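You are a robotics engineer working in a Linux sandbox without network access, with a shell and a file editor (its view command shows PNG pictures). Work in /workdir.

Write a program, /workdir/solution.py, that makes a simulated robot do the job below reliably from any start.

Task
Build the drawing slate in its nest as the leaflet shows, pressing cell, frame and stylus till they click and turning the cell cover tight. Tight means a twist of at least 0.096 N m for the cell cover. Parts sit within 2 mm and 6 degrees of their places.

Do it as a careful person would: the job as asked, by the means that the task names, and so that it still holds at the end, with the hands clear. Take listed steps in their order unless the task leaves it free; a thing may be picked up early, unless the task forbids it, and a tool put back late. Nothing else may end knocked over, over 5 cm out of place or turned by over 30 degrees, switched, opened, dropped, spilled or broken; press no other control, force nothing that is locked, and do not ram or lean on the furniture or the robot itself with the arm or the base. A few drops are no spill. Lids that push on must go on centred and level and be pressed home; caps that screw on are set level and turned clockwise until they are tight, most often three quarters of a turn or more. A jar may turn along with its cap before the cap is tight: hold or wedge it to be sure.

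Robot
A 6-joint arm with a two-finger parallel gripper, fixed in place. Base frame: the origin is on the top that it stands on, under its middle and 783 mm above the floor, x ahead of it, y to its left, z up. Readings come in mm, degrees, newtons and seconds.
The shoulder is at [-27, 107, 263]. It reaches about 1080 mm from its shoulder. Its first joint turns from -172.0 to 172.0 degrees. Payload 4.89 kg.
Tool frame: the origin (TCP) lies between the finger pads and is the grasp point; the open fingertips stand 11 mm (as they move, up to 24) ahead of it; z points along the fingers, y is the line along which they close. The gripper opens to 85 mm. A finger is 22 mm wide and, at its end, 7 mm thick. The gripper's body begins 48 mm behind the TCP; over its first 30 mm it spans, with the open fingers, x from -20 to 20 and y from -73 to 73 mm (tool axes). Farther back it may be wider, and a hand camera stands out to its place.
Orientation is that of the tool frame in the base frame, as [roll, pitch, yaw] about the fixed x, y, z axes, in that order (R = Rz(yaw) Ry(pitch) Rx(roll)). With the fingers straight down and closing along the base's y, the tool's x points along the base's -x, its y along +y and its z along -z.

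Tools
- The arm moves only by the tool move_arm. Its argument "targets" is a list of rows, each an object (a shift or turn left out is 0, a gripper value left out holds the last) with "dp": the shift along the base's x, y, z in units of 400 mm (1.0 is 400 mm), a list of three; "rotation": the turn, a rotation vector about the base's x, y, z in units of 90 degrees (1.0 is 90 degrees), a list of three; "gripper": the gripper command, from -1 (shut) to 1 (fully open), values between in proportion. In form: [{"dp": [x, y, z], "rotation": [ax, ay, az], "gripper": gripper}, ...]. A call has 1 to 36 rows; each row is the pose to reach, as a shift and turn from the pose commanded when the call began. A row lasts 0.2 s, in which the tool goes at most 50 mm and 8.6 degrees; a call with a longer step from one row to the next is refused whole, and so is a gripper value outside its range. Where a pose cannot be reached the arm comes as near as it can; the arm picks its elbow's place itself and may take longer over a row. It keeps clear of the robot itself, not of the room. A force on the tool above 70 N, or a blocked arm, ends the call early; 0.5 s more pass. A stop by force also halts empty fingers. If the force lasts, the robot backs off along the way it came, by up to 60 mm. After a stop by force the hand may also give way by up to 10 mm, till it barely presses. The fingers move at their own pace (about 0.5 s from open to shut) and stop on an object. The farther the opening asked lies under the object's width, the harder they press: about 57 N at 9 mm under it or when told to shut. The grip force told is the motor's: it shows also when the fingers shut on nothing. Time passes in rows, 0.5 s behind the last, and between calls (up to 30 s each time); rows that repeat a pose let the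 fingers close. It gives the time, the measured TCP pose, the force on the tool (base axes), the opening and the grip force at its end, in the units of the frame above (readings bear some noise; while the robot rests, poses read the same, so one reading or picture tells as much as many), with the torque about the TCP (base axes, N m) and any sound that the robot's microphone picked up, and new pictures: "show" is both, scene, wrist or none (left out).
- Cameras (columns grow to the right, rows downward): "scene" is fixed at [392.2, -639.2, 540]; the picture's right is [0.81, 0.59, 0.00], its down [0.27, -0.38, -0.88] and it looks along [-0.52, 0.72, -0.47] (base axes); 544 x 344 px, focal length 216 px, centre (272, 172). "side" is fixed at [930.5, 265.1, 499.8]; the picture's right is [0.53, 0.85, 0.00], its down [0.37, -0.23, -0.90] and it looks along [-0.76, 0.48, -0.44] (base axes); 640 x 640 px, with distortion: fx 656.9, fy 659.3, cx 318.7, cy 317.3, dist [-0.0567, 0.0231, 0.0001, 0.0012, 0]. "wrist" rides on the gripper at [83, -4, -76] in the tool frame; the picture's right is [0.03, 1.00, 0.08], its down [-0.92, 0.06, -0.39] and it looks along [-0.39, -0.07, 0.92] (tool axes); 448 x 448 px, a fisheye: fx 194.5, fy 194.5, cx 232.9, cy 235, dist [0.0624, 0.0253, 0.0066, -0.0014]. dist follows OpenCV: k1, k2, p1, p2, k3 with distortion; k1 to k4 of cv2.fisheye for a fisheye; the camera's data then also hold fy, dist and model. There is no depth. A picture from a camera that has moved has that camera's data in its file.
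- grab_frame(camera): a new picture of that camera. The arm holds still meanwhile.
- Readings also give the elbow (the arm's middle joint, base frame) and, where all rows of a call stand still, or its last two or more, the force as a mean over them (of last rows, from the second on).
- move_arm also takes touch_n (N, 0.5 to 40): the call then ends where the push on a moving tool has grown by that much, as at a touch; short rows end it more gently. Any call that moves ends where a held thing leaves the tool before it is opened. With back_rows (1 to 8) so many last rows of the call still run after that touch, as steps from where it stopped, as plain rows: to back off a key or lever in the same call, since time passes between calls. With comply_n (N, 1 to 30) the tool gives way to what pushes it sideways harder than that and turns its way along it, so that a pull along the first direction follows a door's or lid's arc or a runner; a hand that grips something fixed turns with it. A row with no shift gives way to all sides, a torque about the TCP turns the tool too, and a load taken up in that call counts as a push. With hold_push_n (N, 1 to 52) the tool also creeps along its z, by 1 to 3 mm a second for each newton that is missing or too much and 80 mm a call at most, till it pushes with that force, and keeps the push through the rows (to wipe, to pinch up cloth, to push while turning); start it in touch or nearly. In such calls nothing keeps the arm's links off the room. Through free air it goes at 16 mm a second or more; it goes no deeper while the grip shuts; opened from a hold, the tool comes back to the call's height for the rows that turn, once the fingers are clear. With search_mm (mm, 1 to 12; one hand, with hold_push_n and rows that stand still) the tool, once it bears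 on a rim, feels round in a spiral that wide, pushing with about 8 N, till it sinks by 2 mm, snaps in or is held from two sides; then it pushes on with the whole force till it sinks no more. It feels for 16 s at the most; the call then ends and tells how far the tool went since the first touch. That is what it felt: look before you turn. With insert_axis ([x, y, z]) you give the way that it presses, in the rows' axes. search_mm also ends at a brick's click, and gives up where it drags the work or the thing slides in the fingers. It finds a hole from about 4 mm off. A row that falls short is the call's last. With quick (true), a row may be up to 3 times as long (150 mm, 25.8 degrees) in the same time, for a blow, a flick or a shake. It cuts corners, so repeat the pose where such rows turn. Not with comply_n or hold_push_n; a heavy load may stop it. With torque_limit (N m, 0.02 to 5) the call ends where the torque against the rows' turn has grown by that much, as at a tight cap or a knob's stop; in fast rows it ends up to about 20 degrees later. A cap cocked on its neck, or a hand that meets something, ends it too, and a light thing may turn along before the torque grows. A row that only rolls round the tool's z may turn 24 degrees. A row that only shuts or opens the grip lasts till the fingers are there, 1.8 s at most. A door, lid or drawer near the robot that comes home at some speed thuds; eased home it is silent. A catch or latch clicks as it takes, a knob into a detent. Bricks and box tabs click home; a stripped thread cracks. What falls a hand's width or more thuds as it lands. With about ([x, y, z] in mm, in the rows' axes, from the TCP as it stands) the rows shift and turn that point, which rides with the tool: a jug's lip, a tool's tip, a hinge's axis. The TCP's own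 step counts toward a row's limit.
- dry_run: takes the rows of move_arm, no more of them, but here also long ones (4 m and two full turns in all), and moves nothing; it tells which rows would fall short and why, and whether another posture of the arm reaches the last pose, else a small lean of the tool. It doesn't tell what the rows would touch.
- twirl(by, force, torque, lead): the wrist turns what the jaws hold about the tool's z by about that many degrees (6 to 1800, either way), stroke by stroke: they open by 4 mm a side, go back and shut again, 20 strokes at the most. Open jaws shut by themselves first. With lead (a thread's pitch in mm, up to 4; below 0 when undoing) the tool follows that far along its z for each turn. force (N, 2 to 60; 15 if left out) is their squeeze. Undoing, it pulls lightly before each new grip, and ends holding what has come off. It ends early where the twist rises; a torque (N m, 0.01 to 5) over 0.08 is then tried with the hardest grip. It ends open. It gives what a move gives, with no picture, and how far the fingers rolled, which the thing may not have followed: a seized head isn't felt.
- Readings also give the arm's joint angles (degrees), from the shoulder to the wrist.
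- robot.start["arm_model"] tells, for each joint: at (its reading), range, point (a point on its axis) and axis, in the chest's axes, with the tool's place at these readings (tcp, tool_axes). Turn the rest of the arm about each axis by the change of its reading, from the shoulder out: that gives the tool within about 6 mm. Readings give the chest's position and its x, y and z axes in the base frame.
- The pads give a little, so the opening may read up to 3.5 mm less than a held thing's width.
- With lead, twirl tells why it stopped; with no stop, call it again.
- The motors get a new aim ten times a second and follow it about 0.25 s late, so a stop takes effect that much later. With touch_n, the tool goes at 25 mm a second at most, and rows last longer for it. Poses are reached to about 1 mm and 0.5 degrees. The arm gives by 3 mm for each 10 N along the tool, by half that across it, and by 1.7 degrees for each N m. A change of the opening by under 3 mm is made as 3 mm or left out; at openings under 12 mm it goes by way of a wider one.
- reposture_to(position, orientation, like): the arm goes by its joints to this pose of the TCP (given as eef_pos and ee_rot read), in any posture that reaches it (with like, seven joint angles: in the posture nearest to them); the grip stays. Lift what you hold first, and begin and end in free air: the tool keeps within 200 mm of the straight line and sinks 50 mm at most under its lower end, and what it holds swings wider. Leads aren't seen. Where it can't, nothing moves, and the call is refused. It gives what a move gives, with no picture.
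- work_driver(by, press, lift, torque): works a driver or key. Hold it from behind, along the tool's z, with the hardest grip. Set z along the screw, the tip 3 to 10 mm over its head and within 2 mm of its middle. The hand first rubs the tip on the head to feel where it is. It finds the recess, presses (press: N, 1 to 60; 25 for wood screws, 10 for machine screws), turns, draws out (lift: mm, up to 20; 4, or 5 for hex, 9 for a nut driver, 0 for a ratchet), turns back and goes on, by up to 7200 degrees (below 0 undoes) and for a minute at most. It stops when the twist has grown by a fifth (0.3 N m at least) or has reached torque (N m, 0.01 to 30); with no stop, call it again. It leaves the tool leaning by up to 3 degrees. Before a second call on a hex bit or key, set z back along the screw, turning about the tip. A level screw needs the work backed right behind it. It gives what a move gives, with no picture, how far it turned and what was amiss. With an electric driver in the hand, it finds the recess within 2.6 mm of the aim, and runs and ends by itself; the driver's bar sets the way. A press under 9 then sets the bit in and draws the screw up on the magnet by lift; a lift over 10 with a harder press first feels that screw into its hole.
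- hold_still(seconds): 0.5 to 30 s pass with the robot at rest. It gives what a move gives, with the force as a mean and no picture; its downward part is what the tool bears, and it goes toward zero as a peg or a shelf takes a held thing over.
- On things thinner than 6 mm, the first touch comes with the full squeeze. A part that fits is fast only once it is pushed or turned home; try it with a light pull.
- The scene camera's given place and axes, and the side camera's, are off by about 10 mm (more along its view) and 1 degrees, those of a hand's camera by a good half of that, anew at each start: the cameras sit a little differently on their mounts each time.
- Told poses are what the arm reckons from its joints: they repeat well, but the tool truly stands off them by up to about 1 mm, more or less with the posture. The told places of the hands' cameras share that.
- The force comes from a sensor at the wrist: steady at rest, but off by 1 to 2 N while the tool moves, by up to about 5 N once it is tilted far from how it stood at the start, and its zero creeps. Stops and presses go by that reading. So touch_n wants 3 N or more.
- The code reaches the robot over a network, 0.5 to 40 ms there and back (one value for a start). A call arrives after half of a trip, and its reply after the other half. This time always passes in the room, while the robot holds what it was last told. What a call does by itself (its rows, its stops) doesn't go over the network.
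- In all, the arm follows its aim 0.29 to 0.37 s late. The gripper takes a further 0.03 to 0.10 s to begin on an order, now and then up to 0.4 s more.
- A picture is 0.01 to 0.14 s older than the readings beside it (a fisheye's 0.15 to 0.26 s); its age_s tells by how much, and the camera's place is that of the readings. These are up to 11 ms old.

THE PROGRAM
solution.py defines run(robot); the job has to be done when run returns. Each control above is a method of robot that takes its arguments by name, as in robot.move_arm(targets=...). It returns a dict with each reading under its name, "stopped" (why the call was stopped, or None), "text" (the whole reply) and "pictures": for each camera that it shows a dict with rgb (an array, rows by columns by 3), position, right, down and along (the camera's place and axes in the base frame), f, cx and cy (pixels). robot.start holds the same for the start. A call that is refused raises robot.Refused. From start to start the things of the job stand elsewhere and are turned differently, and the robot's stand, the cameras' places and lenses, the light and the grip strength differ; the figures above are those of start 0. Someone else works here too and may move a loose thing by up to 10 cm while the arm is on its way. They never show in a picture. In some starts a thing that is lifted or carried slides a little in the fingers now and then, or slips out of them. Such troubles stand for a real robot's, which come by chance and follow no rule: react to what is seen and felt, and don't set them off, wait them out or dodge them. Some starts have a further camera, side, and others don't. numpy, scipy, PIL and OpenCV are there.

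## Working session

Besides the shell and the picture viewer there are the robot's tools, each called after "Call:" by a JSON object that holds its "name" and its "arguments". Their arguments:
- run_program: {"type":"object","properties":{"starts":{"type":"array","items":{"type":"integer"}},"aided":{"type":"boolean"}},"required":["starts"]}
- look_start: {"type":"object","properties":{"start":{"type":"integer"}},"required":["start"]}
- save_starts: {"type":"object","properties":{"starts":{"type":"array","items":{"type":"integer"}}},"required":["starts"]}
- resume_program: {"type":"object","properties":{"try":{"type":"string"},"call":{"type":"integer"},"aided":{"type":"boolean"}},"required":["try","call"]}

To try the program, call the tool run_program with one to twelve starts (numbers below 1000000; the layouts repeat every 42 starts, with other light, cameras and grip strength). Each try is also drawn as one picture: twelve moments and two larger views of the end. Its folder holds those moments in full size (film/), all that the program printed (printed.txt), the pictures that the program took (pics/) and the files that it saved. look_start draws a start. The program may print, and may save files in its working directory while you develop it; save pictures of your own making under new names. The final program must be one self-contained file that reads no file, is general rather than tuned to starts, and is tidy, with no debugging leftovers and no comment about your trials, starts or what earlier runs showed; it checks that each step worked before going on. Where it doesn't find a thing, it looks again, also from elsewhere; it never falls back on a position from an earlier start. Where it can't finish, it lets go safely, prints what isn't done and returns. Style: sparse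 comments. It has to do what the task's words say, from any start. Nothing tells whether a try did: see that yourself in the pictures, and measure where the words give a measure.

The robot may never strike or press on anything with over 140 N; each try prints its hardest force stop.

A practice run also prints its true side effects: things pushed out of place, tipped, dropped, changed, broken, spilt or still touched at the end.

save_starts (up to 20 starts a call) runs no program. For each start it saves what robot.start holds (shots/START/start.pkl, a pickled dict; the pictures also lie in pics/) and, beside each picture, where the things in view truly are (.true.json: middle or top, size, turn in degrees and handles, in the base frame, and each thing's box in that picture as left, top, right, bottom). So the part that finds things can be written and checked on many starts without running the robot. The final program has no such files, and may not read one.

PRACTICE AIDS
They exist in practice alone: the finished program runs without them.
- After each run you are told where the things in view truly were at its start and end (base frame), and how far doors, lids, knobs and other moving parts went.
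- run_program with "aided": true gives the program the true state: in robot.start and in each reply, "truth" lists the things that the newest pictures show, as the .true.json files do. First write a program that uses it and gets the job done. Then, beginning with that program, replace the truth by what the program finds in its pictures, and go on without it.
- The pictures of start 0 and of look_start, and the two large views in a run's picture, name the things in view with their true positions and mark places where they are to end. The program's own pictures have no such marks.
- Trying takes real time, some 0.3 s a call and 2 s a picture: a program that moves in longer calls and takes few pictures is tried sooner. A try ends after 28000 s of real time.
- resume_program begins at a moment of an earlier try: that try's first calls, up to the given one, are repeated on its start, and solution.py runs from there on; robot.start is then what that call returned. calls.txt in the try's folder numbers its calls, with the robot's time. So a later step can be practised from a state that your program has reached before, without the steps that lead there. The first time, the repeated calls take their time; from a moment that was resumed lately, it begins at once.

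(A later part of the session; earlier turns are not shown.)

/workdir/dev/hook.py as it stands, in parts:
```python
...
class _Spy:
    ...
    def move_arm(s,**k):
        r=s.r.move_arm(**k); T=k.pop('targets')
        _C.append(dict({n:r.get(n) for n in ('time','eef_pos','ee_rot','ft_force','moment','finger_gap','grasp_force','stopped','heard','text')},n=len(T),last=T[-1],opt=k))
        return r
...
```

Call:
{"name": "run_program", "arguments": {"starts": [8408,8407,8410,8412,8416,8417,8419,8421,8422,8424,8428,8429]}}

```text
start 8408: the program ran to its end; ended at 907 s after 485 calls; force stops 0; side effects: none; picture: runs/083_start8408/film.png
truly, at the start (base frame, mm): round magnet middle [441.0, -489.0, 8.0], turned -16.0 degrees; round magnet middle [517.0, -557.0, 8.0], turned 144.0 degrees; slate circuit board middle [397.0, -364.0, 9.0], turned -48.0 degrees; erase key middle [473.0, -587.0, -1.0], turned 6.0 degrees; lock slider middle [627.0, -644.0, 7.0], turned -90.0 degrees; screen panel middle [306.0, -302.0, 8.0], turned -60.0 degrees; coin cell middle [588.0, -626.0, 7.0], turned 158.0 degrees; slate frame middle [496.0, -250.0, 6.0], turned 89.0 degrees; cell cover middle [419.0, -550.0, 0.0], turned -60.0 degrees; stylus middle [228.0, -343.0, 2.0], turned -48.0 degrees; slate parts board middle [365.0, -301.0, 2.0], turned -37.0 degrees; small parts board middle [532.0, -573.0, -1.0], turned -43.0 degrees; slate back middle [595.0, -442.0, 7.0], turned -42.0 degrees
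truly, at the end (base frame, mm): round magnet middle [597.0, -444.0, 6.0], turned 62.0 degrees; round magnet middle [566.0, -416.0, 6.0], turned -156.0 degrees; slate circuit board middle [633.0, -476.0, 10.0], turned -42.0 degrees; erase key middle [621.0, -489.0, 15.0], turned 55.0 degrees; lock slider middle [582.0, -479.0, 11.0], turned -42.0 degrees; screen panel middle [581.0, -431.0, 11.0], turned -42.0 degrees; coin cell middle [643.0, -465.0, 11.0], turned 170.0 degrees; slate frame middle [595.0, -442.0, 16.0], turned -42.0 degrees; cell cover middle [643.0, -465.0, 21.0], turned -116.0 degrees; stylus middle [605.0, -404.0, 21.0], turned -42.0 degrees; small parts board middle [532.0, -573.0, -1.0], turned -43.0 degrees; slate back middle [595.0, -442.0, 7.0], turned -42.0 degrees; slate parts board middle [365.0, -301.0, 2.0], turned -37.0 degrees; slate leaflet middle [842.0, -648.0, 126.0], turned -42.0 degrees; battery middle [643.0, -119.0, 3.0], turned 142.0 degrees; toy handle number two middle [650.0, -109.0, -1.0], turned 142.0 degrees

start 8407: the program ran to its end; ended at 974 s after 522 calls; force stops 0; side effects: none; picture: runs/083_start8407/film.png
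truly, at the start (base frame, mm): round magnet middle [599.0, -423.0, 7.0], turned -36.0 degrees; round magnet middle [673.0, -486.0, 7.0], turned 155.0 degrees; slate circuit board middle [499.0, -339.0, 7.0], turned -41.0 degrees; erase key middle [524.0, -440.0, -2.0], turned -73.0 degrees; lock slider middle [642.0, -440.0, 6.0], turned 34.0 degrees; screen panel middle [405.0, -272.0, 7.0], turned 127.0 degrees; coin cell middle [745.0, -543.0, 6.0], turned -38.0 degrees; slate frame middle [587.0, -228.0, 6.0], turned 148.0 degrees; cell cover middle [644.0, -532.0, -1.0], turned 25.0 degrees; stylus middle [442.0, -124.0, 1.0], turned 166.0 degrees; slate parts board middle [459.0, -271.0, 1.0], turned -32.0 degrees; slate back middle [727.0, -356.0, 6.0], turned -33.0 degrees; small parts board middle [690.0, -500.0, -2.0], turned -38.0 degrees
truly, at the end (base frame, mm): round magnet middle [730.0, -359.0, 4.0], turned 22.0 degrees; round magnet middle [696.0, -337.0, 4.0], turned -149.0 degrees; slate circuit board middle [769.0, -383.0, 8.0], turned -33.0 degrees; erase key middle [760.0, -397.0, 14.0], turned 88.0 degrees; lock slider middle [721.0, -395.0, 10.0], turned -33.0 degrees; screen panel middle [713.0, -348.0, 10.0], turned 147.0 degrees; coin cell middle [777.0, -371.0, 9.0], turned -171.0 degrees; slate frame middle [727.0, -357.0, 15.0], turned -33.0 degrees; cell cover middle [777.0, -371.0, 19.0], turned 20.0 degrees; stylus middle [732.0, -319.0, 20.0], turned -33.0 degrees; slate back middle [727.0, -357.0, 6.0], turned -33.0 degrees; small parts board middle [690.0, -500.0, -2.0], turned -38.0 degrees; battery middle [724.0, -29.0, 2.0], turned 151.0 degrees; slate parts board middle [459.0, -271.0, 1.0], turned -32.0 degrees; toy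 handle number two middle [730.0, -19.0, -2.0], turned 151.0 degrees; front shell middle [690.0, 1.0, 2.0], turned -31.0 degrees

start 8410: the program ran to its end; ended at 958 s after 514 calls; force stops 0; side effects: none; picture: runs/083_start8410/film.png
truly, at the start (base frame, mm): round magnet middle [770.0, -24.0, 7.0], turned -172.0 degrees; round magnet middle [873.0, -3.0, 7.0], turned -173.0 degrees; slate circuit board middle [648.0, 90.0, 5.0], turned -173.0 degrees; erase key middle [780.0, 39.0, -4.0], turned -14.0 degrees; lock slider middle [734.0, 79.0, -2.0], turned 4.0 degrees; screen panel middle [543.0, 60.0, 5.0], turned -171.0 degrees; coin cell middle [971.0, 13.0, 6.0], turned -10.0 degrees; slate frame middle [535.0, -22.0, 5.0], turned 0.0 degrees; cell cover middle [1010.0, 28.0, 3.0], turned -10.0 degrees; stylus middle [697.0, -72.0, -6.0], turned 2.0 degrees; slate parts board middle [573.0, 101.0, -1.0], turned 15.0 degrees; front shell middle [581.0, 381.0, 1.0], turned 10.0 degrees; battery middle [626.0, 382.0, 0.0], turned -168.0 degrees; toy handle number two middle [624.0, 393.0, -3.0], turned -168.0 degrees
truly, at the end (base frame, mm): round magnet middle [844.0, 135.0, 2.0], turned -118.0 degrees; round magnet middle [804.0, 130.0, 2.0], turned -138.0 degrees; slate circuit board middle [889.0, 141.0, 6.0], turned 8.0 degrees; erase key middle [892.0, 125.0, 12.0], turned -29.0 degrees; lock slider middle [860.0, 102.0, 8.0], turned 8.0 degrees; screen panel middle [824.0, 133.0, 8.0], turned 8.0 degrees; coin cell middle [887.0, 156.0, 7.0], turned -66.0 degrees; slate frame middle [841.0, 135.0, 12.0], turned 8.0 degrees; cell cover middle [888.0, 156.0, 17.0], turned -59.0 degrees; stylus middle [820.0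, 167.0, 18.0], turned 8.0 degrees; small parts board middle [893.0, 0.0, -3.0], turned 10.0 degrees; slate back middle [841.0, 135.0, 4.0], turned 8.0 degrees; slate parts board middle [573.0, 101.0, -1.0], turned 15.0 degrees; slate leaflet middle [1164.0, 188.0, 124.0], turned 6.0 degrees; battery middle [626.0, 382.0, 0.0], turned -168.0 degrees; toy handle number two middle [624.0, 393.0, -3.0], turned -168.0 degrees

start 8412: the program ran to its end; ended at 969 s after 545 calls; force stops 0; side effects: none; picture: runs/083_start8412/film.png
truly, at the start (base frame, mm): round magnet middle [284.0, 914.0, 10.0], turned 92.0 degrees; round magnet middle [303.0, 828.0, 10.0], turned 77.0 degrees; slate circuit board middle [298.0, 549.0, 12.0], turned 116.0 degrees; erase key middle [359.0, 811.0, 2.0], turned -127.0 degrees; lock slider middle [329.0, 663.0, 4.0], turned -163.0 degrees; screen panel middle [320.0, 431.0, 12.0], turned 77.0 degrees; coin cell middle [326.0, 729.0, 9.0], turned 118.0 degrees; slate frame middle [143.0, 443.0, 13.0], turned 147.0 degrees; cell cover middle [336.0, 874.0, 2.0], turned 84.0 degrees; stylus middle [264.0, 744.0, -1.0], turned -97.0 degrees; toy handle number two middle [-78.0, 526.0, 1.0], turned -76.0 degrees; battery middle [-67.0, 529.0, 5.0], turned -76.0 degrees; front shell middle [-66.0, 484.0, 5.0], turned 102.0 degrees; front shell middle [-158.0, 802.0, 5.0], turned 93.0 degrees; foam tray middle [-421.0, 526.0, 19.0], turned -78.0 degrees; battery middle [-153.0, 847.0, 5.0], turned -85.0 degrees
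truly, at the end (base frame, mm): round magnet middle [171.0, 757.0, 9.0], turned 112.0 degrees; round magnet middle [180.0, 711.0, 9.0], turned 121.0 degrees; slate circuit board middle [163.0, 808.0, 14.0], turned 100.0 degrees; erase key middle [182.0, 811.0, 20.0], turned -133.0 degrees; lock slider middle [209.0, 776.0, 15.0], turned -80.0 degrees; screen panel middle [176.0, 734.0, 15.0], turned 100.0 degrees; coin cell middle [147.0, 805.0, 15.0], turned 84.0 degrees; slate frame middle [172.0, 753.0, 20.0], turned 100.0 degrees; cell cover middle [218.0, 890.0, 5.0], turned -116.0 degrees; stylus middle [264.0, 744.0, -1.0], turned -97.0 degrees; slate back middle [172.0, 753.0, 11.0], turned 100.0 degrees; small parts board middle [300.0, 847.0, 1.0], turned 101.0 degrees; slate parts board middle [278.0, 468.0, 5.0], turned 103.0 degrees; slate leaflet middle [113.0, 1061.0, 129.0], turned 99.0 degrees; battery middle [-67.0, 529.0, 5.0], turned -76.0 degrees; toy handle number two middle [-78.0, 526.0, 1.0], turned -76.0 degrees
Trying the cover again: the cover is off its seat.
Stopped: the cover was not found. Not done: cover, stylus.

start 8416: the program ran to its end; ended at 1167 s after 633 calls; force stops 0; side effects: none; picture: runs/083_start8416/film.png
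truly, at the start (base frame, mm): round magnet middle [145.0, 920.0, 13.0], turned 73.0 degrees; round magnet middle [140.0, 813.0, 13.0], turned -79.0 degrees; slate circuit board middle [69.0, 593.0, 14.0], turned -117.0 degrees; erase key middle [76.0, 684.0, 4.0], turned 89.0 degrees; lock slider middle [114.0, 666.0, 6.0], turned -116.0 degrees; screen panel middle [68.0, 477.0, 14.0], turned -84.0 degrees; coin cell middle [136.0, 705.0, 12.0], turned -85.0 degrees; slate frame middle [-98.0, 457.0, 12.0], turned 124.0 degrees; cell cover middle [196.0, 835.0, 4.0], turned 166.0 degrees; stylus middle [0.0, 636.0, 8.0], turned 65.0 degrees; front shell middle [-288.0, 567.0, 8.0], turned 91.0 degrees; battery middle [-281.0, 612.0, 7.0], turned -87.0 degrees; toy handle number two middle [-292.0, 611.0, 4.0], turned -87.0 degrees; slate parts board middle [31.0, 523.0, 7.0], turned 86.0 degrees
truly, at the end (base frame, mm): round magnet middle [-3.0, 788.0, 11.0], turned 70.0 degrees; round magnet middle [-4.0, 742.0, 11.0], turned -94.0 degrees; slate circuit board middle [-2.0, 840.0, 15.0], turned 89.0 degrees; erase key middle [17.0, 839.0, 21.0], turned 147.0 degrees; lock slider middle [37.0, 800.0, 17.0], turned -91.0 degrees; screen panel middle [-4.0, 765.0, 17.0], turned -91.0 degrees; coin cell middle [-18.0, 840.0, 17.0], turned 44.0 degrees; slate frame middle [-3.0, 784.0, 22.0], turned 89.0 degrees; cell cover middle [-18.0, 840.0, 27.0], turned 53.0 degrees; stylus middle [-42.0, 766.0, 28.0], turned 89.0 degrees; slate back middle [-3.0, 784.0, 13.0], turned 89.0 degrees; small parts board middle [141.0, 835.0, 4.0], turned 89.0 degrees; slate parts board middle [31.0, 523.0, 7.0], turned 86.0 degrees; slate leaflet middle [-7.0, 1094.0,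 129.0], turned 89.0 degrees

start 8417: the program ran to its end; ended at 930 s after 496 calls; force stops 0; side effects: none; picture: runs/083_start8417/film.png
truly, at the start (base frame, mm): round magnet middle [872.0, -218.0, 9.0], turned -39.0 degrees; round magnet middle [982.0, -231.0, 9.0], turned -12.0 degrees; slate circuit board middle [629.0, -80.0, 8.0], turned -4.0 degrees; erase key middle [853.0, -161.0, -1.0], turned -112.0 degrees; lock slider middle [875.0, 37.0, 1.0], turned -176.0 degrees; screen panel middle [513.0, -81.0, 8.0], turned -31.0 degrees; coin cell middle [775.0, -210.0, 8.0], turned 158.0 degrees; slate frame middle [587.0, 44.0, 7.0], turned -90.0 degrees; cell cover middle [1042.0, -223.0, 5.0], turned 139.0 degrees; stylus middle [449.0, 0.0, 2.0], turned -163.0 degrees; slate parts board middle [562.0, -46.0, 1.0], turned -3.0 degrees
truly, at the end (base frame, mm): round magnet middle [803.0, -45.0, 5.0], turned -45.0 degrees; round magnet middle [846.0, -49.0, 5.0], turned -129.0 degrees; slate circuit board middle [894.0, -54.0, 9.0], turned -5.0 degrees; erase key middle [893.0, -72.0, 15.0], turned -148.0 degrees; lock slider middle [854.0, -88.0, 11.0], turned 174.0 degrees; screen panel middle [825.0, -47.0, 11.0], turned -6.0 degrees; coin cell middle [896.0, -39.0, 10.0], turned 165.0 degrees; slate frame middle [842.0, -49.0, 16.0], turned -6.0 degrees; cell cover middle [896.0, -39.0, 21.0], turned 82.0 degrees; stylus middle [828.0, -11.0, 21.0], turned -6.0 degrees; slate back middle [842.0, -49.0, 7.0], turned -6.0 degrees; small parts board middle [902.0, -221.0, -1.0], turned -6.0 degrees; slate parts board middle [562.0, -46.0, 1.0], turned -3.0 degrees; slate leaflet middle [1170.0, -73.0, 128.0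], turned -6.0 degrees; battery middle [691.0, 240.0, 2.0], turned 178.0 degrees; toy handle number two middle [691.0, 252.0, -1.0], turned 178.0 degrees

start 8419: the program ran to its end; ended at 1086 s after 567 calls; force stops 0; side effects: none; picture: runs/083_start8419/film.png
truly, at the start (base frame, mm): round magnet middle [159.0, 744.0, 11.0], turned -81.0 degrees; round magnet middle [168.0, 845.0, 11.0], turned -85.0 degrees; slate circuit board middle [86.0, 620.0, 10.0], turned -104.0 degrees; erase key middle [172.0, 900.0, 7.0], turned 1.0 degrees; lock slider middle [219.0, 843.0, 3.0], turned 17.0 degrees; screen panel middle [57.0, 518.0, 10.0], turned 91.0 degrees; coin cell middle [192.0, 943.0, 10.0], turned 91.0 degrees; slate frame middle [8.0, 646.0, 12.0], turned 101.0 degrees; cell cover middle [119.0, 890.0, 1.0], turned -21.0 degrees; stylus middle [-9.0, 403.0, -2.0], turned -28.0 degrees; slate parts board middle [38.0, 564.0, 3.0], turned 76.0 degrees
truly, at the end (base frame, mm): round magnet middle [26.0, 824.0, 7.0], turned 0.0 degrees; round magnet middle [20.0, 784.0, 7.0], turned 2.0 degrees; slate circuit board middle [32.0, 870.0, 11.0], turned 82.0 degrees; erase key middle [49.0, 868.0, 16.0], turned -125.0 degrees; lock slider middle [63.0, 830.0, 13.0], turned 81.0 degrees; screen panel middle [23.0, 804.0, 13.0], turned 82.0 degrees; coin cell middle [18.0, 872.0, 12.0], turned -127.0 degrees; slate frame middle [25.0, 821.0, 17.0], turned 82.0 degrees; cell cover middle [18.0, 872.0, 22.0], turned -150.0 degrees; stylus middle [-11.0, 809.0, 22.0], turned 82.0 degrees; slate back middle [25.0, 821.0, 8.0], turned 82.0 degrees; small parts board middle [177.0, 871.0, 2.0], turned 80.0 degrees; slate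 parts board middle [38.0, 564.0, 3.0], turned 76.0 degrees; battery middle [-269.0, 680.0, 5.0], turned -94.0 degrees; toy handle number two middle [-281.0, 680.0, 1.0], turned -94.0 degrees; front shell middle [-282.0, 636.0, 5.0], turned 84.0 degrees
Trying the board again: it slipped out of the fingers.

start 8421: the program ran to its end; ended at 853 s after 481 calls; force stops 0; side effects: none; picture: runs/083_start8421/film.png
truly, at the start (base frame, mm): round magnet middle [261.0, 688.0, 6.0], turned 56.0 degrees; round magnet middle [283.0, 789.0, 6.0], turned -67.0 degrees; slate circuit board middle [155.0, 600.0, 8.0], turned -81.0 degrees; erase key middle [193.0, 379.0, -2.0], turned -58.0 degrees; lock slider middle [17.0, 722.0, 0.0], turned -43.0 degrees; screen panel middle [129.0, 488.0, 7.0], turned -98.0 degrees; coin cell middle [310.0, 895.0, 5.0], turned -91.0 degrees; slate frame middle [26.0, 569.0, 10.0], turned 61.0 degrees; cell cover middle [208.0, 782.0, -2.0], turned 133.0 degrees; stylus middle [228.0, 590.0, 1.0], turned 97.0 degrees
truly, at the end (base frame, mm): round magnet middle [125.0, 791.0, 4.0], turned 132.0 degrees; round magnet middle [117.0, 748.0, 4.0], turned -77.0 degrees; slate circuit board middle [134.0, 839.0, 8.0], turned 79.0 degrees; erase key middle [152.0, 835.0, 14.0], turned -53.0 degrees; lock slider middle [164.0, 795.0, 10.0], turned -101.0 degrees; screen panel middle [121.0, 769.0, 10.0], turned -101.0 degrees; coin cell middle [119.0, 842.0, 10.0], turned -144.0 degrees; slate frame middle [124.0, 787.0, 15.0], turned 79.0 degrees; cell cover middle [119.0, 841.0, 20.0], turned -137.0 degrees; stylus middle [85.0, 776.0, 20.0], turned 80.0 degrees; slate back middle [124.0, 787.0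, 6.0], turned 79.0 degrees; small parts board middle [291.0, 815.0, -2.0], turned 78.0 degrees; slate parts board middle [109.0, 538.0, 0.0], turned 78.0 degrees; slate leaflet middle [162.0, 1109.0, 122.0], turned 79.0 degrees; battery middle [-176.0, 660.0, 1.0], turned -96.0 degrees; toy handle number two middle [-188.0, 661.0, -2.0], turned -96.0 degrees

start 8422: the program ran to its end; ended at 854 s after 466 calls; force stops 0; side effects: none; picture: runs/083_start8422/film.png
truly, at the start (base frame, mm): round magnet middle [223.0, 688.0, 5.0], turned -128.0 degrees; round magnet middle [242.0, 777.0, 5.0], turned 78.0 degrees; slate circuit board middle [156.0, 596.0, 6.0], turned 98.0 degrees; erase key middle [274.0, 586.0, -4.0], turned -176.0 degrees; lock slider middle [296.0, 804.0, -2.0], turned -122.0 degrees; screen panel middle [152.0, 484.0, 5.0], turned -85.0 degrees; coin cell middle [259.0, 869.0, 4.0], turned 101.0 degrees; slate frame middle [-27.0, 591.0, 3.0], turned -3.0 degrees; cell cover middle [177.0, 743.0, -3.0], turned 71.0 degrees; stylus middle [222.0, 526.0, 6.0], turned 86.0 degrees; front shell middle [-210.0, 600.0, 0.0], turned 83.0 degrees; battery middle [-196.0, 643.0, 0.0], turned -95.0 degrees; toy handle number two middle [-207.0, 644.0, -4.0], turned -95.0 degrees
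truly, at the end (base frame, mm): round magnet middle [103.0, 781.0, 3.0], turned -49.0 degrees; round magnet middle [97.0, 740.0, 3.0], turned 159.0 degrees; slate circuit board middle [111.0, 826.0, 7.0], turned 81.0 degrees; erase key middle [128.0, 824.0, 12.0], turned 173.0 degrees; lock slider middle [140.0, 786.0, 8.0], turned -99.0 degrees; screen panel middle [100.0, 760.0, 8.0], turned -99.0 degrees; coin cell middle [96.0, 829.0, 8.0], turned 171.0 degrees; slate frame middle [103.0, 777.0, 13.0], turned 81.0 degrees; cell cover middle [96.0, 828.0, 17.0], turned 82.0 degrees; stylus middle [66.0, 766.0, 18.0], turned 81.0 degrees; slate back middle [103.0, 777.0, 4.0], turned 81.0 degrees; small parts board middle [247.0, 800.0, -3.0], turned 78.0 degrees; slate parts board middle [122.0, 533.0, -1.0], turned 86.0 degrees; battery middle [-196.0, 643.0, 0.0], turned -95.0 degrees; toy handle number two middle [-207.0, 644.0, -4.0], turned -95.0 degrees; front shell middle [-193.0, 931.0, 0.0], turned 74.0 degrees

start 8424: the program ran to its end; ended at 1232 s after 689 calls; force stops 0; side effects: none; picture: runs/083_start8424/film.png
truly, at the start (base frame, mm): round magnet middle [573.0, -651.0, 7.0], turned -40.0 degrees; round magnet middle [662.0, -711.0, 7.0], turned 127.0 degrees; slate circuit board middle [405.0, -458.0, 8.0], turned -61.0 degrees; erase key middle [576.0, -410.0, -1.0], turned -127.0 degrees; lock slider middle [607.0, -382.0, -4.0], turned 146.0 degrees; screen panel middle [322.0, -375.0, 8.0], turned -19.0 degrees; coin cell middle [481.0, -594.0, 6.0], turned 137.0 degrees; slate frame middle [477.0, -339.0, 7.0], turned -115.0 degrees; cell cover middle [521.0, -633.0, 5.0], turned -114.0 degrees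; stylus middle [498.0, -482.0, -4.0], turned -137.0 degrees; slate parts board middle [375.0, -381.0, 1.0], turned -42.0 degrees
truly, at the end (base frame, mm): round magnet middle [637.0, -507.0, 5.0], turned -2.0 degrees; round magnet middle [603.0, -481.0, 5.0], turned 131.0 degrees; slate circuit board middle [675.0, -537.0, 9.0], turned -38.0 degrees; erase key middle [664.0, -551.0, 15.0], turned 100.0 degrees; lock slider middle [624.0, -544.0, 11.0], turned 141.0 degrees; screen panel middle [620.0, -494.0, 11.0], turned -38.0 degrees; coin cell middle [684.0, -525.0, 10.0], turned 82.0 degrees; slate frame middle [634.0, -505.0, 16.0], turned -38.0 degrees; cell cover middle [684.0, -525.0, 20.0], turned -39.0 degrees; stylus middle [642.0, -466.0, 21.0], turned -38.0 degrees; slate back middle [634.0, -505.0, 6.0], turned -38.0 degrees; small parts board middle [593.0, -669.0, -2.0], turned -34.0 degrees; slate parts board middle [375.0, -381.0, 1.0], turned -42.0 degrees; slate leaflet middle [897.0, -701.0, 135.0], turned -38.0 degrees; front shell middle [631.0, -146.0, 2.0], turned -36.0 degrees

start 8428: the program ran to its end; ended at 874 s after 468 calls; force stops 0; side effects: none; picture: runs/083_start8428/film.png
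truly, at the start (base frame, mm): round magnet middle [752.0, 112.0, 7.0], turned -139.0 degrees; round magnet middle [819.0, 181.0, 7.0], turned 40.0 degrees; slate circuit board middle [593.0, 67.0, 8.0], turned 31.0 degrees; erase key middle [931.0, 197.0, -2.0], turned 11.0 degrees; lock slider middle [920.0, 287.0, 6.0], turned 65.0 degrees; screen panel middle [489.0, 7.0, 7.0], turned 32.0 degrees; coin cell middle [891.0, 247.0, 6.0], turned -115.0 degrees; slate frame middle [515.0, 205.0, 6.0], turned -144.0 degrees; cell cover middle [866.0, 156.0, -2.0], turned 171.0 degrees; stylus middle [634.0, -16.0, 1.0], turned 160.0 degrees; slate parts board middle [513.0, 62.0, 0.0], turned 29.0 degrees; battery middle [387.0, 351.0, 2.0], turned -134.0 degrees; front shell middle [350.0, 326.0, 2.0], turned 44.0 degrees; toy handle number two middle [379.0, 360.0, -2.0], turned -134.0 degrees; battery lead middle [348.0, 362.0, 8.0]; slate back middle [702.0, 266.0, 6.0], turned 42.0 degrees
truly, at the end (base frame, mm): round magnet middle [706.0, 268.0, 4.0], turned -72.0 degrees; round magnet middle [674.0, 240.0, 4.0], turned 92.0 degrees; slate circuit board middle [743.0, 300.0, 9.0], turned 41.0 degrees; erase key middle [754.0, 286.0, 14.0], turned 52.0 degrees; lock slider middle [740.0, 248.0, 10.0], turned 41.0 degrees; screen panel middle [690.0, 254.0, 10.0], turned 41.0 degrees; coin cell middle [732.0, 312.0, 10.0], turned 110.0 degrees; slate frame middle [703.0, 266.0, 15.0], turned 41.0 degrees; cell cover middle [732.0, 312.0, 20.0], turned -151.0 degrees; stylus middle [666.0, 281.0, 21.0], turned 42.0 degrees; slate back middle [703.0, 266.0, 6.0], turned 41.0 degrees; small parts board middle [838.0, 195.0, -2.0], turned 42.0 degrees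; slate parts board middle [513.0, 62.0, 0.0], turned 29.0 degrees; slate leaflet middle [947.0, 478.0, 119.0], turned 44.0 degrees; battery middle [387.0, 351.0, 2.0], turned -134.0 degrees; toy handle number two middle [379.0, 360.0, -2.0], turned -134.0 degrees

start 8429: the program ran to its end; ended at 991 s after 524 calls; force stops 0; side effects: none; picture: runs/083_start8429/film.png
truly, at the start (base frame, mm): round magnet middle [752.0, -38.0, 5.0], turned 10.0 degrees; round magnet middle [850.0, -29.0, 5.0], turned -3.0 degrees; slate circuit board middle [620.0, 39.0, 8.0], turned 166.0 degrees; erase key middle [1010.0, -68.0, -3.0], turned 153.0 degrees; lock slider middle [890.0, 14.0, 0.0], turned 130.0 degrees; screen panel middle [503.0, 34.0, 7.0], turned 36.0 degrees; coin cell middle [952.0, -31.0, 4.0], turned 165.0 degrees; slate frame middle [549.0, 163.0, 11.0], turned 13.0 degrees; cell cover middle [855.0, -86.0, -2.0], turned 156.0 degrees; stylus middle [659.0, 32.0, 1.0], turned 79.0 degrees; front shell middle [585.0, 382.0, 1.0], turned 4.0 degrees; slate parts board middle [544.0, 72.0, 0.0], turned 5.0 degrees; battery middle [629.0, 378.0, 1.0], turned -174.0 degrees; toy handle number two middle [628.0, 389.0, -3.0], turned -174.0 degrees
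truly, at the end (base frame, mm): round magnet middle [820.0, 110.0, 4.0], turned 58.0 degrees; round magnet middle [773.0, 108.0, 4.0], turned 76.0 degrees; slate circuit board middle [872.0, 111.0, 9.0], turned 1.0 degrees; erase key middle [872.0, 92.0, 15.0], turned 129.0 degrees; lock slider middle [834.0, 70.0, 11.0], turned -178.0 degrees; screen panel middle [797.0, 109.0, 11.0], turned 1.0 degrees; coin cell middle [871.0, 127.0, 10.0], turned -165.0 degrees; slate frame middle [816.0, 109.0, 16.0], turned 2.0 degrees; cell cover middle [872.0, 127.0, 21.0], turned 6.0 degrees; stylus middle [796.0, 147.0, 22.0], turned 2.0 degrees; slate back middle [816.0, 109.0, 6.0], turned 2.0 degrees; small parts board middle [875.0, -31.0, -3.0], turned 2.0 degrees; slate parts board middle [544.0, 72.0, 0.0], turned 5.0 degrees; slate leaflet middle [1140.0, 139.0, 122.0], turned 0.0 degrees; battery middle [629.0, 378.0, 1.0], turned -174.0 degrees; toy handle number two middle [628.0, 389.0, -3.0], turned -174.0 degrees
```

```bash
cd /workdir; cat > dev/exp_slide.py <<'EOF'
import numpy as np
def run(robot):
    def show(tag,r): print(tag,*[r.get(k) for k in ('eef_pos','ft_force','moment','finger_gap','heard')],(r['stopped'] or '')[:40])
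    def T(): print('   ',[(t['name'][-5:],t['centre'],t['tilt'],t['yaw']) for t in robot.grab_frame(camera='wrist')['truth'] if t['name'] in('cell cover','slate frame','erase key')])
    def mv(ps,**k): return robot.move_arm(targets=[{'dp':list(np.array(p,float)/400)} for p in ps],**k)
    show('start',robot.start); T()
    a=np.radians(84+180); d=np.array([np.cos(a),np.sin(a),0])
    mv([6*d]*3)
    show('touch',mv([(0,0,-z) for z in range(1,14)],touch_n=3.5)); show('push',mv([(0,0,0)]*6,hold_push_n=3)); T()
    for i in range(6):
        show(f'off {5-i}',mv([d*.5,d,d,d],hold_push_n=3)); T()
    g=(robot.start['finger_gap']+5)/42.5-1
    show('open',robot.move_arm(targets=[{'gripper':g}]*3)); T()
    mv([(0,0,z) for z in (5,10,15,20)]); T()
EOF
cp dev/exp_slide.py solution.py
```

```text
(no output)
```

Call:
{"name": "resume_program", "arguments": {"try": "079_start8405", "call": 377, "aided": true}}

```text
start 8405: the program ran to its end; ended at 717 s after 21 calls; force stops 0; side effects: none; picture: runs/084_start8405/film.png
truly, at the start (base frame, mm): round magnet middle [176.0, 652.0, 16.0], turned -91.0 degrees; round magnet middle [210.0, 868.0, 16.0], turned -121.0 degrees; slate circuit board middle [124.0, 553.0, 16.0], turned -132.0 degrees; erase key middle [248.0, 801.0, 6.0], turned -146.0 degrees; lock slider middle [176.0, 629.0, 15.0], turned 173.0 degrees; screen panel middle [110.0, 436.0, 16.0], turned 66.0 degrees; coin cell middle [188.0, 757.0, 15.0], turned 58.0 degrees; slate frame middle [11.0, 542.0, 16.0], turned 133.0 degrees; cell cover middle [223.0, 889.0, 13.0], turned 75.0 degrees; stylus middle [61.0, 320.0, 4.0], turned -171.0 degrees
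truly, at the end (base frame, mm): round magnet middle [41.0, 697.0, 13.0], turned -110.0 degrees; round magnet middle [45.0, 741.0, 13.0], turned -111.0 degrees; slate circuit board middle [50.0, 790.0, 17.0], turned 84.0 degrees; erase key middle [68.0, 788.0, 23.0], turned -20.0 degrees; lock slider middle [85.0, 749.0, 19.0], turned -96.0 degrees; screen panel middle [43.0, 719.0, 19.0], turned 84.0 degrees; coin cell middle [35.0, 792.0, 18.0], turned 85.0 degrees; slate frame middle [45.0, 737.0, 24.0], turned 84.0 degrees; cell cover middle [33.0, 780.0, 31.0], turned 10.0 degrees; stylus middle [61.0, 320.0, 4.0], turned -171.0 degrees; slate back middle [45.0, 737.0, 14.0], turned 84.0 degrees; small parts board middle [193.0, 785.0, 6.0], turned 81.0 degrees; slate leaflet middle [62.0, 1079.0, 140.0], turned 85.0 degrees; slate parts board middle [77.0, 488.0, 9.0], turned 83.0 degrees; battery middle [-242.0, 916.0, 9.0], turned -101.0 degrees; front shell middle [-259.0, 874.0, 9.0], turned 77.0 degrees
start [34.8, 792.4, 56.8] [0.7, 0.3, -0.1] [-0.04, 0.07, 0.02] 28.5 None 
    [('e key', [68.0, 789.0, 23.0], 0, -20.0), ('frame', [45.0, 738.0, 24.0], 0, 84.0), ('cover', [34.0, 793.0, 39.0], 0, 10.0)]
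touch [33.9, 787.2, 48.5] [0.1, 0.7, 1.1] [-0.11, -0.04, 0.02] 28.5 None stopped in row 12: the force on the tool
push [33.9, 787.2, 48.5] [0.1, 0.1, 3.2] [-0.07, -0.04, 0.02] 28.5 None 
    [('e key', [68.0, 789.0, 23.0], 0, -20.0), ('frame', [45.0, 738.0, 24.0], 0, 84.0), ('cover', [34.0, 787.0, 31.0], 0, 10.0)]
off 5 [33.9, 785.8, 48.5] [0.0, 1.4, 2.9] [-0.11, 0.01, 0.02] 28.5 None 
    [('e key', [68.0, 789.0, 23.0], 0, -20.0), ('frame', [45.0, 738.0, 24.0], 0, 84.0), ('cover', [34.0, 786.0, 31.0], 0, 10.0)]
off 4 [34.0, 784.5, 48.3] [0.4, 1.3, 2.5] [-0.1, 0.06, 0.01] 28.5 None 
    [('e key', [68.0, 788.0, 23.0], 0, -20.0), ('frame', [45.0, 738.0, 24.0], 0, 84.0), ('cover', [34.0, 785.0, 31.0], 0, 10.0)]
off 3 [33.5, 783.7, 48.5] [1.1, 1.3, 3.2] [-0.14, 0.02, 0.02] 28.5 None 
    [('e key', [68.0, 788.0, 23.0], 0, -20.0), ('frame', [45.0, 738.0, 24.0], 0, 84.0), ('cover', [33.0, 784.0, 31.0], 0, 10.0)]
off 2 [33.6, 782.3, 48.2] [0.4, 1.8, 3.2] [-0.14, 0.05, 0.01] 28.5 None 
    [('e key', [68.0, 788.0, 23.0], 0, -20.0), ('frame', [45.0, 737.0, 24.0], 0, 84.0), ('cover', [33.0, 783.0, 31.0], 0, 10.0)]
off 1 [33.4, 781.6, 48.4] [0.8, 1.2, 2.9] [-0.08, 0.09, 0.02] 28.5 None 
    [('e key', [68.0, 788.0, 23.0], 0, -20.0), ('frame', [45.0, 737.0, 24.0], 0, 84.0), ('cover', [33.0, 782.0, 31.0], 0, 10.0)]
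off 0 [33.3, 780.0, 48.3] [0.4, 1.7, 3.1] [-0.1, 0.06, 0.01] 28.5 None 
    [('e key', [68.0, 788.0, 23.0], 0, -20.0), ('frame', [45.0, 737.0, 24.0], 0, 84.0), ('cover', [33.0, 780.0, 31.0], 0, 10.0)]
open [33.3, 780.0, 48.2] [0.5, 0.5, -0.6] [-0.07, 0.06, 0.0] 33.2 None 
    [('e key', [68.0, 788.0, 23.0], 0, -20.0), ('frame', [45.0, 737.0, 24.0], 0, 84.0), ('cover', [33.0, 780.0, 31.0], 0, 10.0)]
    [('e key', [68.0, 788.0, 23.0], 0, -20.0), ('frame', [45.0, 737.0, 24.0], 0, 84.0), ('cover', [33.0, 780.0, 31.0], 0, 10.0)]
```

```bash
cd /workdir && sed -i 's/mv(\[d\*.5,d,d,d\]/mv([-d*.5,-d,-d,-d]/' dev/exp_slide.py && cp dev/exp_slide.py solution.py
```

```text
(no output)
```

Call:
{"name": "resume_program", "arguments": {"try": "079_start8405", "call": 377, "aided": true}}

```text
start 8405: the program ran to its end; ended at 717 s after 21 calls; force stops 0; side effects: none; picture: runs/085_start8405/film.png
truly, at the start (base frame, mm): round magnet middle [176.0, 652.0, 16.0], turned -91.0 degrees; round magnet middle [210.0, 868.0, 16.0], turned -121.0 degrees; slate circuit board middle [124.0, 553.0, 16.0], turned -132.0 degrees; erase key middle [248.0, 801.0, 6.0], turned -146.0 degrees; lock slider middle [176.0, 629.0, 15.0], turned 173.0 degrees; screen panel middle [110.0, 436.0, 16.0], turned 66.0 degrees; coin cell middle [188.0, 757.0, 15.0], turned 58.0 degrees; slate frame middle [11.0, 542.0, 16.0], turned 133.0 degrees; cell cover middle [223.0, 889.0, 13.0], turned 75.0 degrees; stylus middle [61.0, 320.0, 4.0], turned -171.0 degrees
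truly, at the end (base frame, mm): erase key middle [69.0, 788.0, 23.0], turned -20.0 degrees; lock slider middle [85.0, 750.0, 19.0], turned -96.0 degrees; screen panel middle [43.0, 719.0, 19.0], turned 84.0 degrees; slate frame middle [45.0, 737.0, 24.0], turned 84.0 degrees; cell cover middle [35.0, 792.0, 30.0], turned 11.0 degrees; stylus middle [61.0, 320.0, 4.0], turned -171.0 degrees; slate back middle [45.0, 737.0, 14.0], turned 84.0 degrees; small parts board middle [193.0, 785.0, 6.0], turned 81.0 degrees; slate leaflet middle [62.0, 1079.0, 140.0], turned 85.0 degrees; battery middle [-242.0, 916.0, 9.0], turned -101.0 degrees; front shell middle [-259.0, 874.0, 9.0], turned 77.0 degrees; slate parts board middle [77.0, 488.0, 9.0], turned 83.0 degrees; toy handle number three middle [-253.0, 918.0, 6.0], turned -101.0 degrees; battery middle [-245.0, 586.0, 9.0], turned -92.0 degrees; toy handle number two middle [-256.0, 587.0, 6.0], turned -92.0 degrees; front shell middle [-256.0, 542.0, 9.0], turned 86.0 degrees
start [34.6, 792.5, 56.7] [0.7, 0.3, -0.1] [-0.04, 0.07, 0.02] 28.5 None 
    [('e key', [68.0, 789.0, 23.0], 0, -20.0), ('frame', [45.0, 738.0, 24.0], 0, 84.0), ('cover', [34.0, 793.0, 39.0], 0, 10.0)]
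touch [33.8, 787.0, 48.7] [0.1, 0.7, 1.1] [-0.11, -0.04, 0.02] 28.5 None stopped in row 12: the force on the tool
push [33.8, 787.0, 48.7] [0.1, 0.1, 3.2] [-0.07, -0.04, 0.02] 28.5 None 
    [('e key', [68.0, 789.0, 23.0], 0, -20.0), ('frame', [45.0, 738.0, 24.0], 0, 84.0), ('cover', [34.0, 787.0, 31.0], 0, 10.0)]
off 5 [33.9, 787.0, 48.7] [0.2, 0.4, 3.0] [-0.1, -0.04, 0.02] 28.5 None 
    [('e key', [68.0, 789.0, 23.0], 0, -20.0), ('frame', [45.0, 738.0, 24.0], 0, 84.0), ('cover', [34.0, 787.0, 31.0], 0, 10.0)]
off 4 [34.3, 788.0, 48.3] [0.5, -0.8, 3.7] [-0.14, -0.04, 0.0] 28.5 None 
    [('e key', [68.0, 789.0, 23.0], 0, -20.0), ('frame', [45.0, 738.0, 24.0], 0, 84.0), ('cover', [34.0, 788.0, 31.0], 0, 9.0)]
off 3 [34.1, 789.4, 48.3] [0.5, 0.2, 3.2] [-0.07, 0.0, 0.01] 28.5 None 
    [('e key', [68.0, 789.0, 23.0], 0, -20.0), ('frame', [45.0, 738.0, 24.0], 0, 84.0), ('cover', [34.0, 790.0, 31.0], 0, 10.0)]
off 2 [34.5, 791.3, 48.0] [-0.4, 4.4, 2.5] [-0.16, -0.02, 0.0] 28.8 None 
    [('e key', [68.0, 787.0, 23.0], 0, -20.0), ('frame', [45.0, 737.0, 24.0], 0, 84.0), ('cover', [35.0, 792.0, 30.0], 0, 11.0)]
off 1 [34.3, 791.1, 47.9] [0.3, 0.0, 3.2] [0.01, 0.0, 0.01] 28.8 None 
    [('e key', [68.0, 787.0, 23.0], 0, -20.0), ('frame', [45.0, 737.0, 24.0], 0, 84.0), ('cover', [35.0, 791.0, 30.0], 0, 11.0)]
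off 0 [34.5, 792.1, 48.1] [0.8, -1.8, 3.6] [0.05, 0.06, 0.01] 28.8 None 
    [('e key', [68.0, 788.0, 23.0], 0, -20.0), ('frame', [45.0, 738.0, 24.0], 0, 84.0), ('cover', [35.0, 793.0, 30.0], 0, 11.0)]
open [34.4, 792.2, 47.6] [0.2, 0.0, 1.7] [0.01, 0.12, 0.01] 33.5 None 
    [('e key', [69.0, 788.0, 23.0], 0, -20.0), ('frame', [45.0, 737.0, 24.0], 0, 84.0), ('cover', [35.0, 792.0, 30.0], 0, 11.0)]
    [('e key', [69.0, 788.0, 23.0], 0, -20.0), ('frame', [45.0, 737.0, 24.0], 0, 84.0), ('cover', [35.0, 792.0, 30.0], 0, 11.0)]
```

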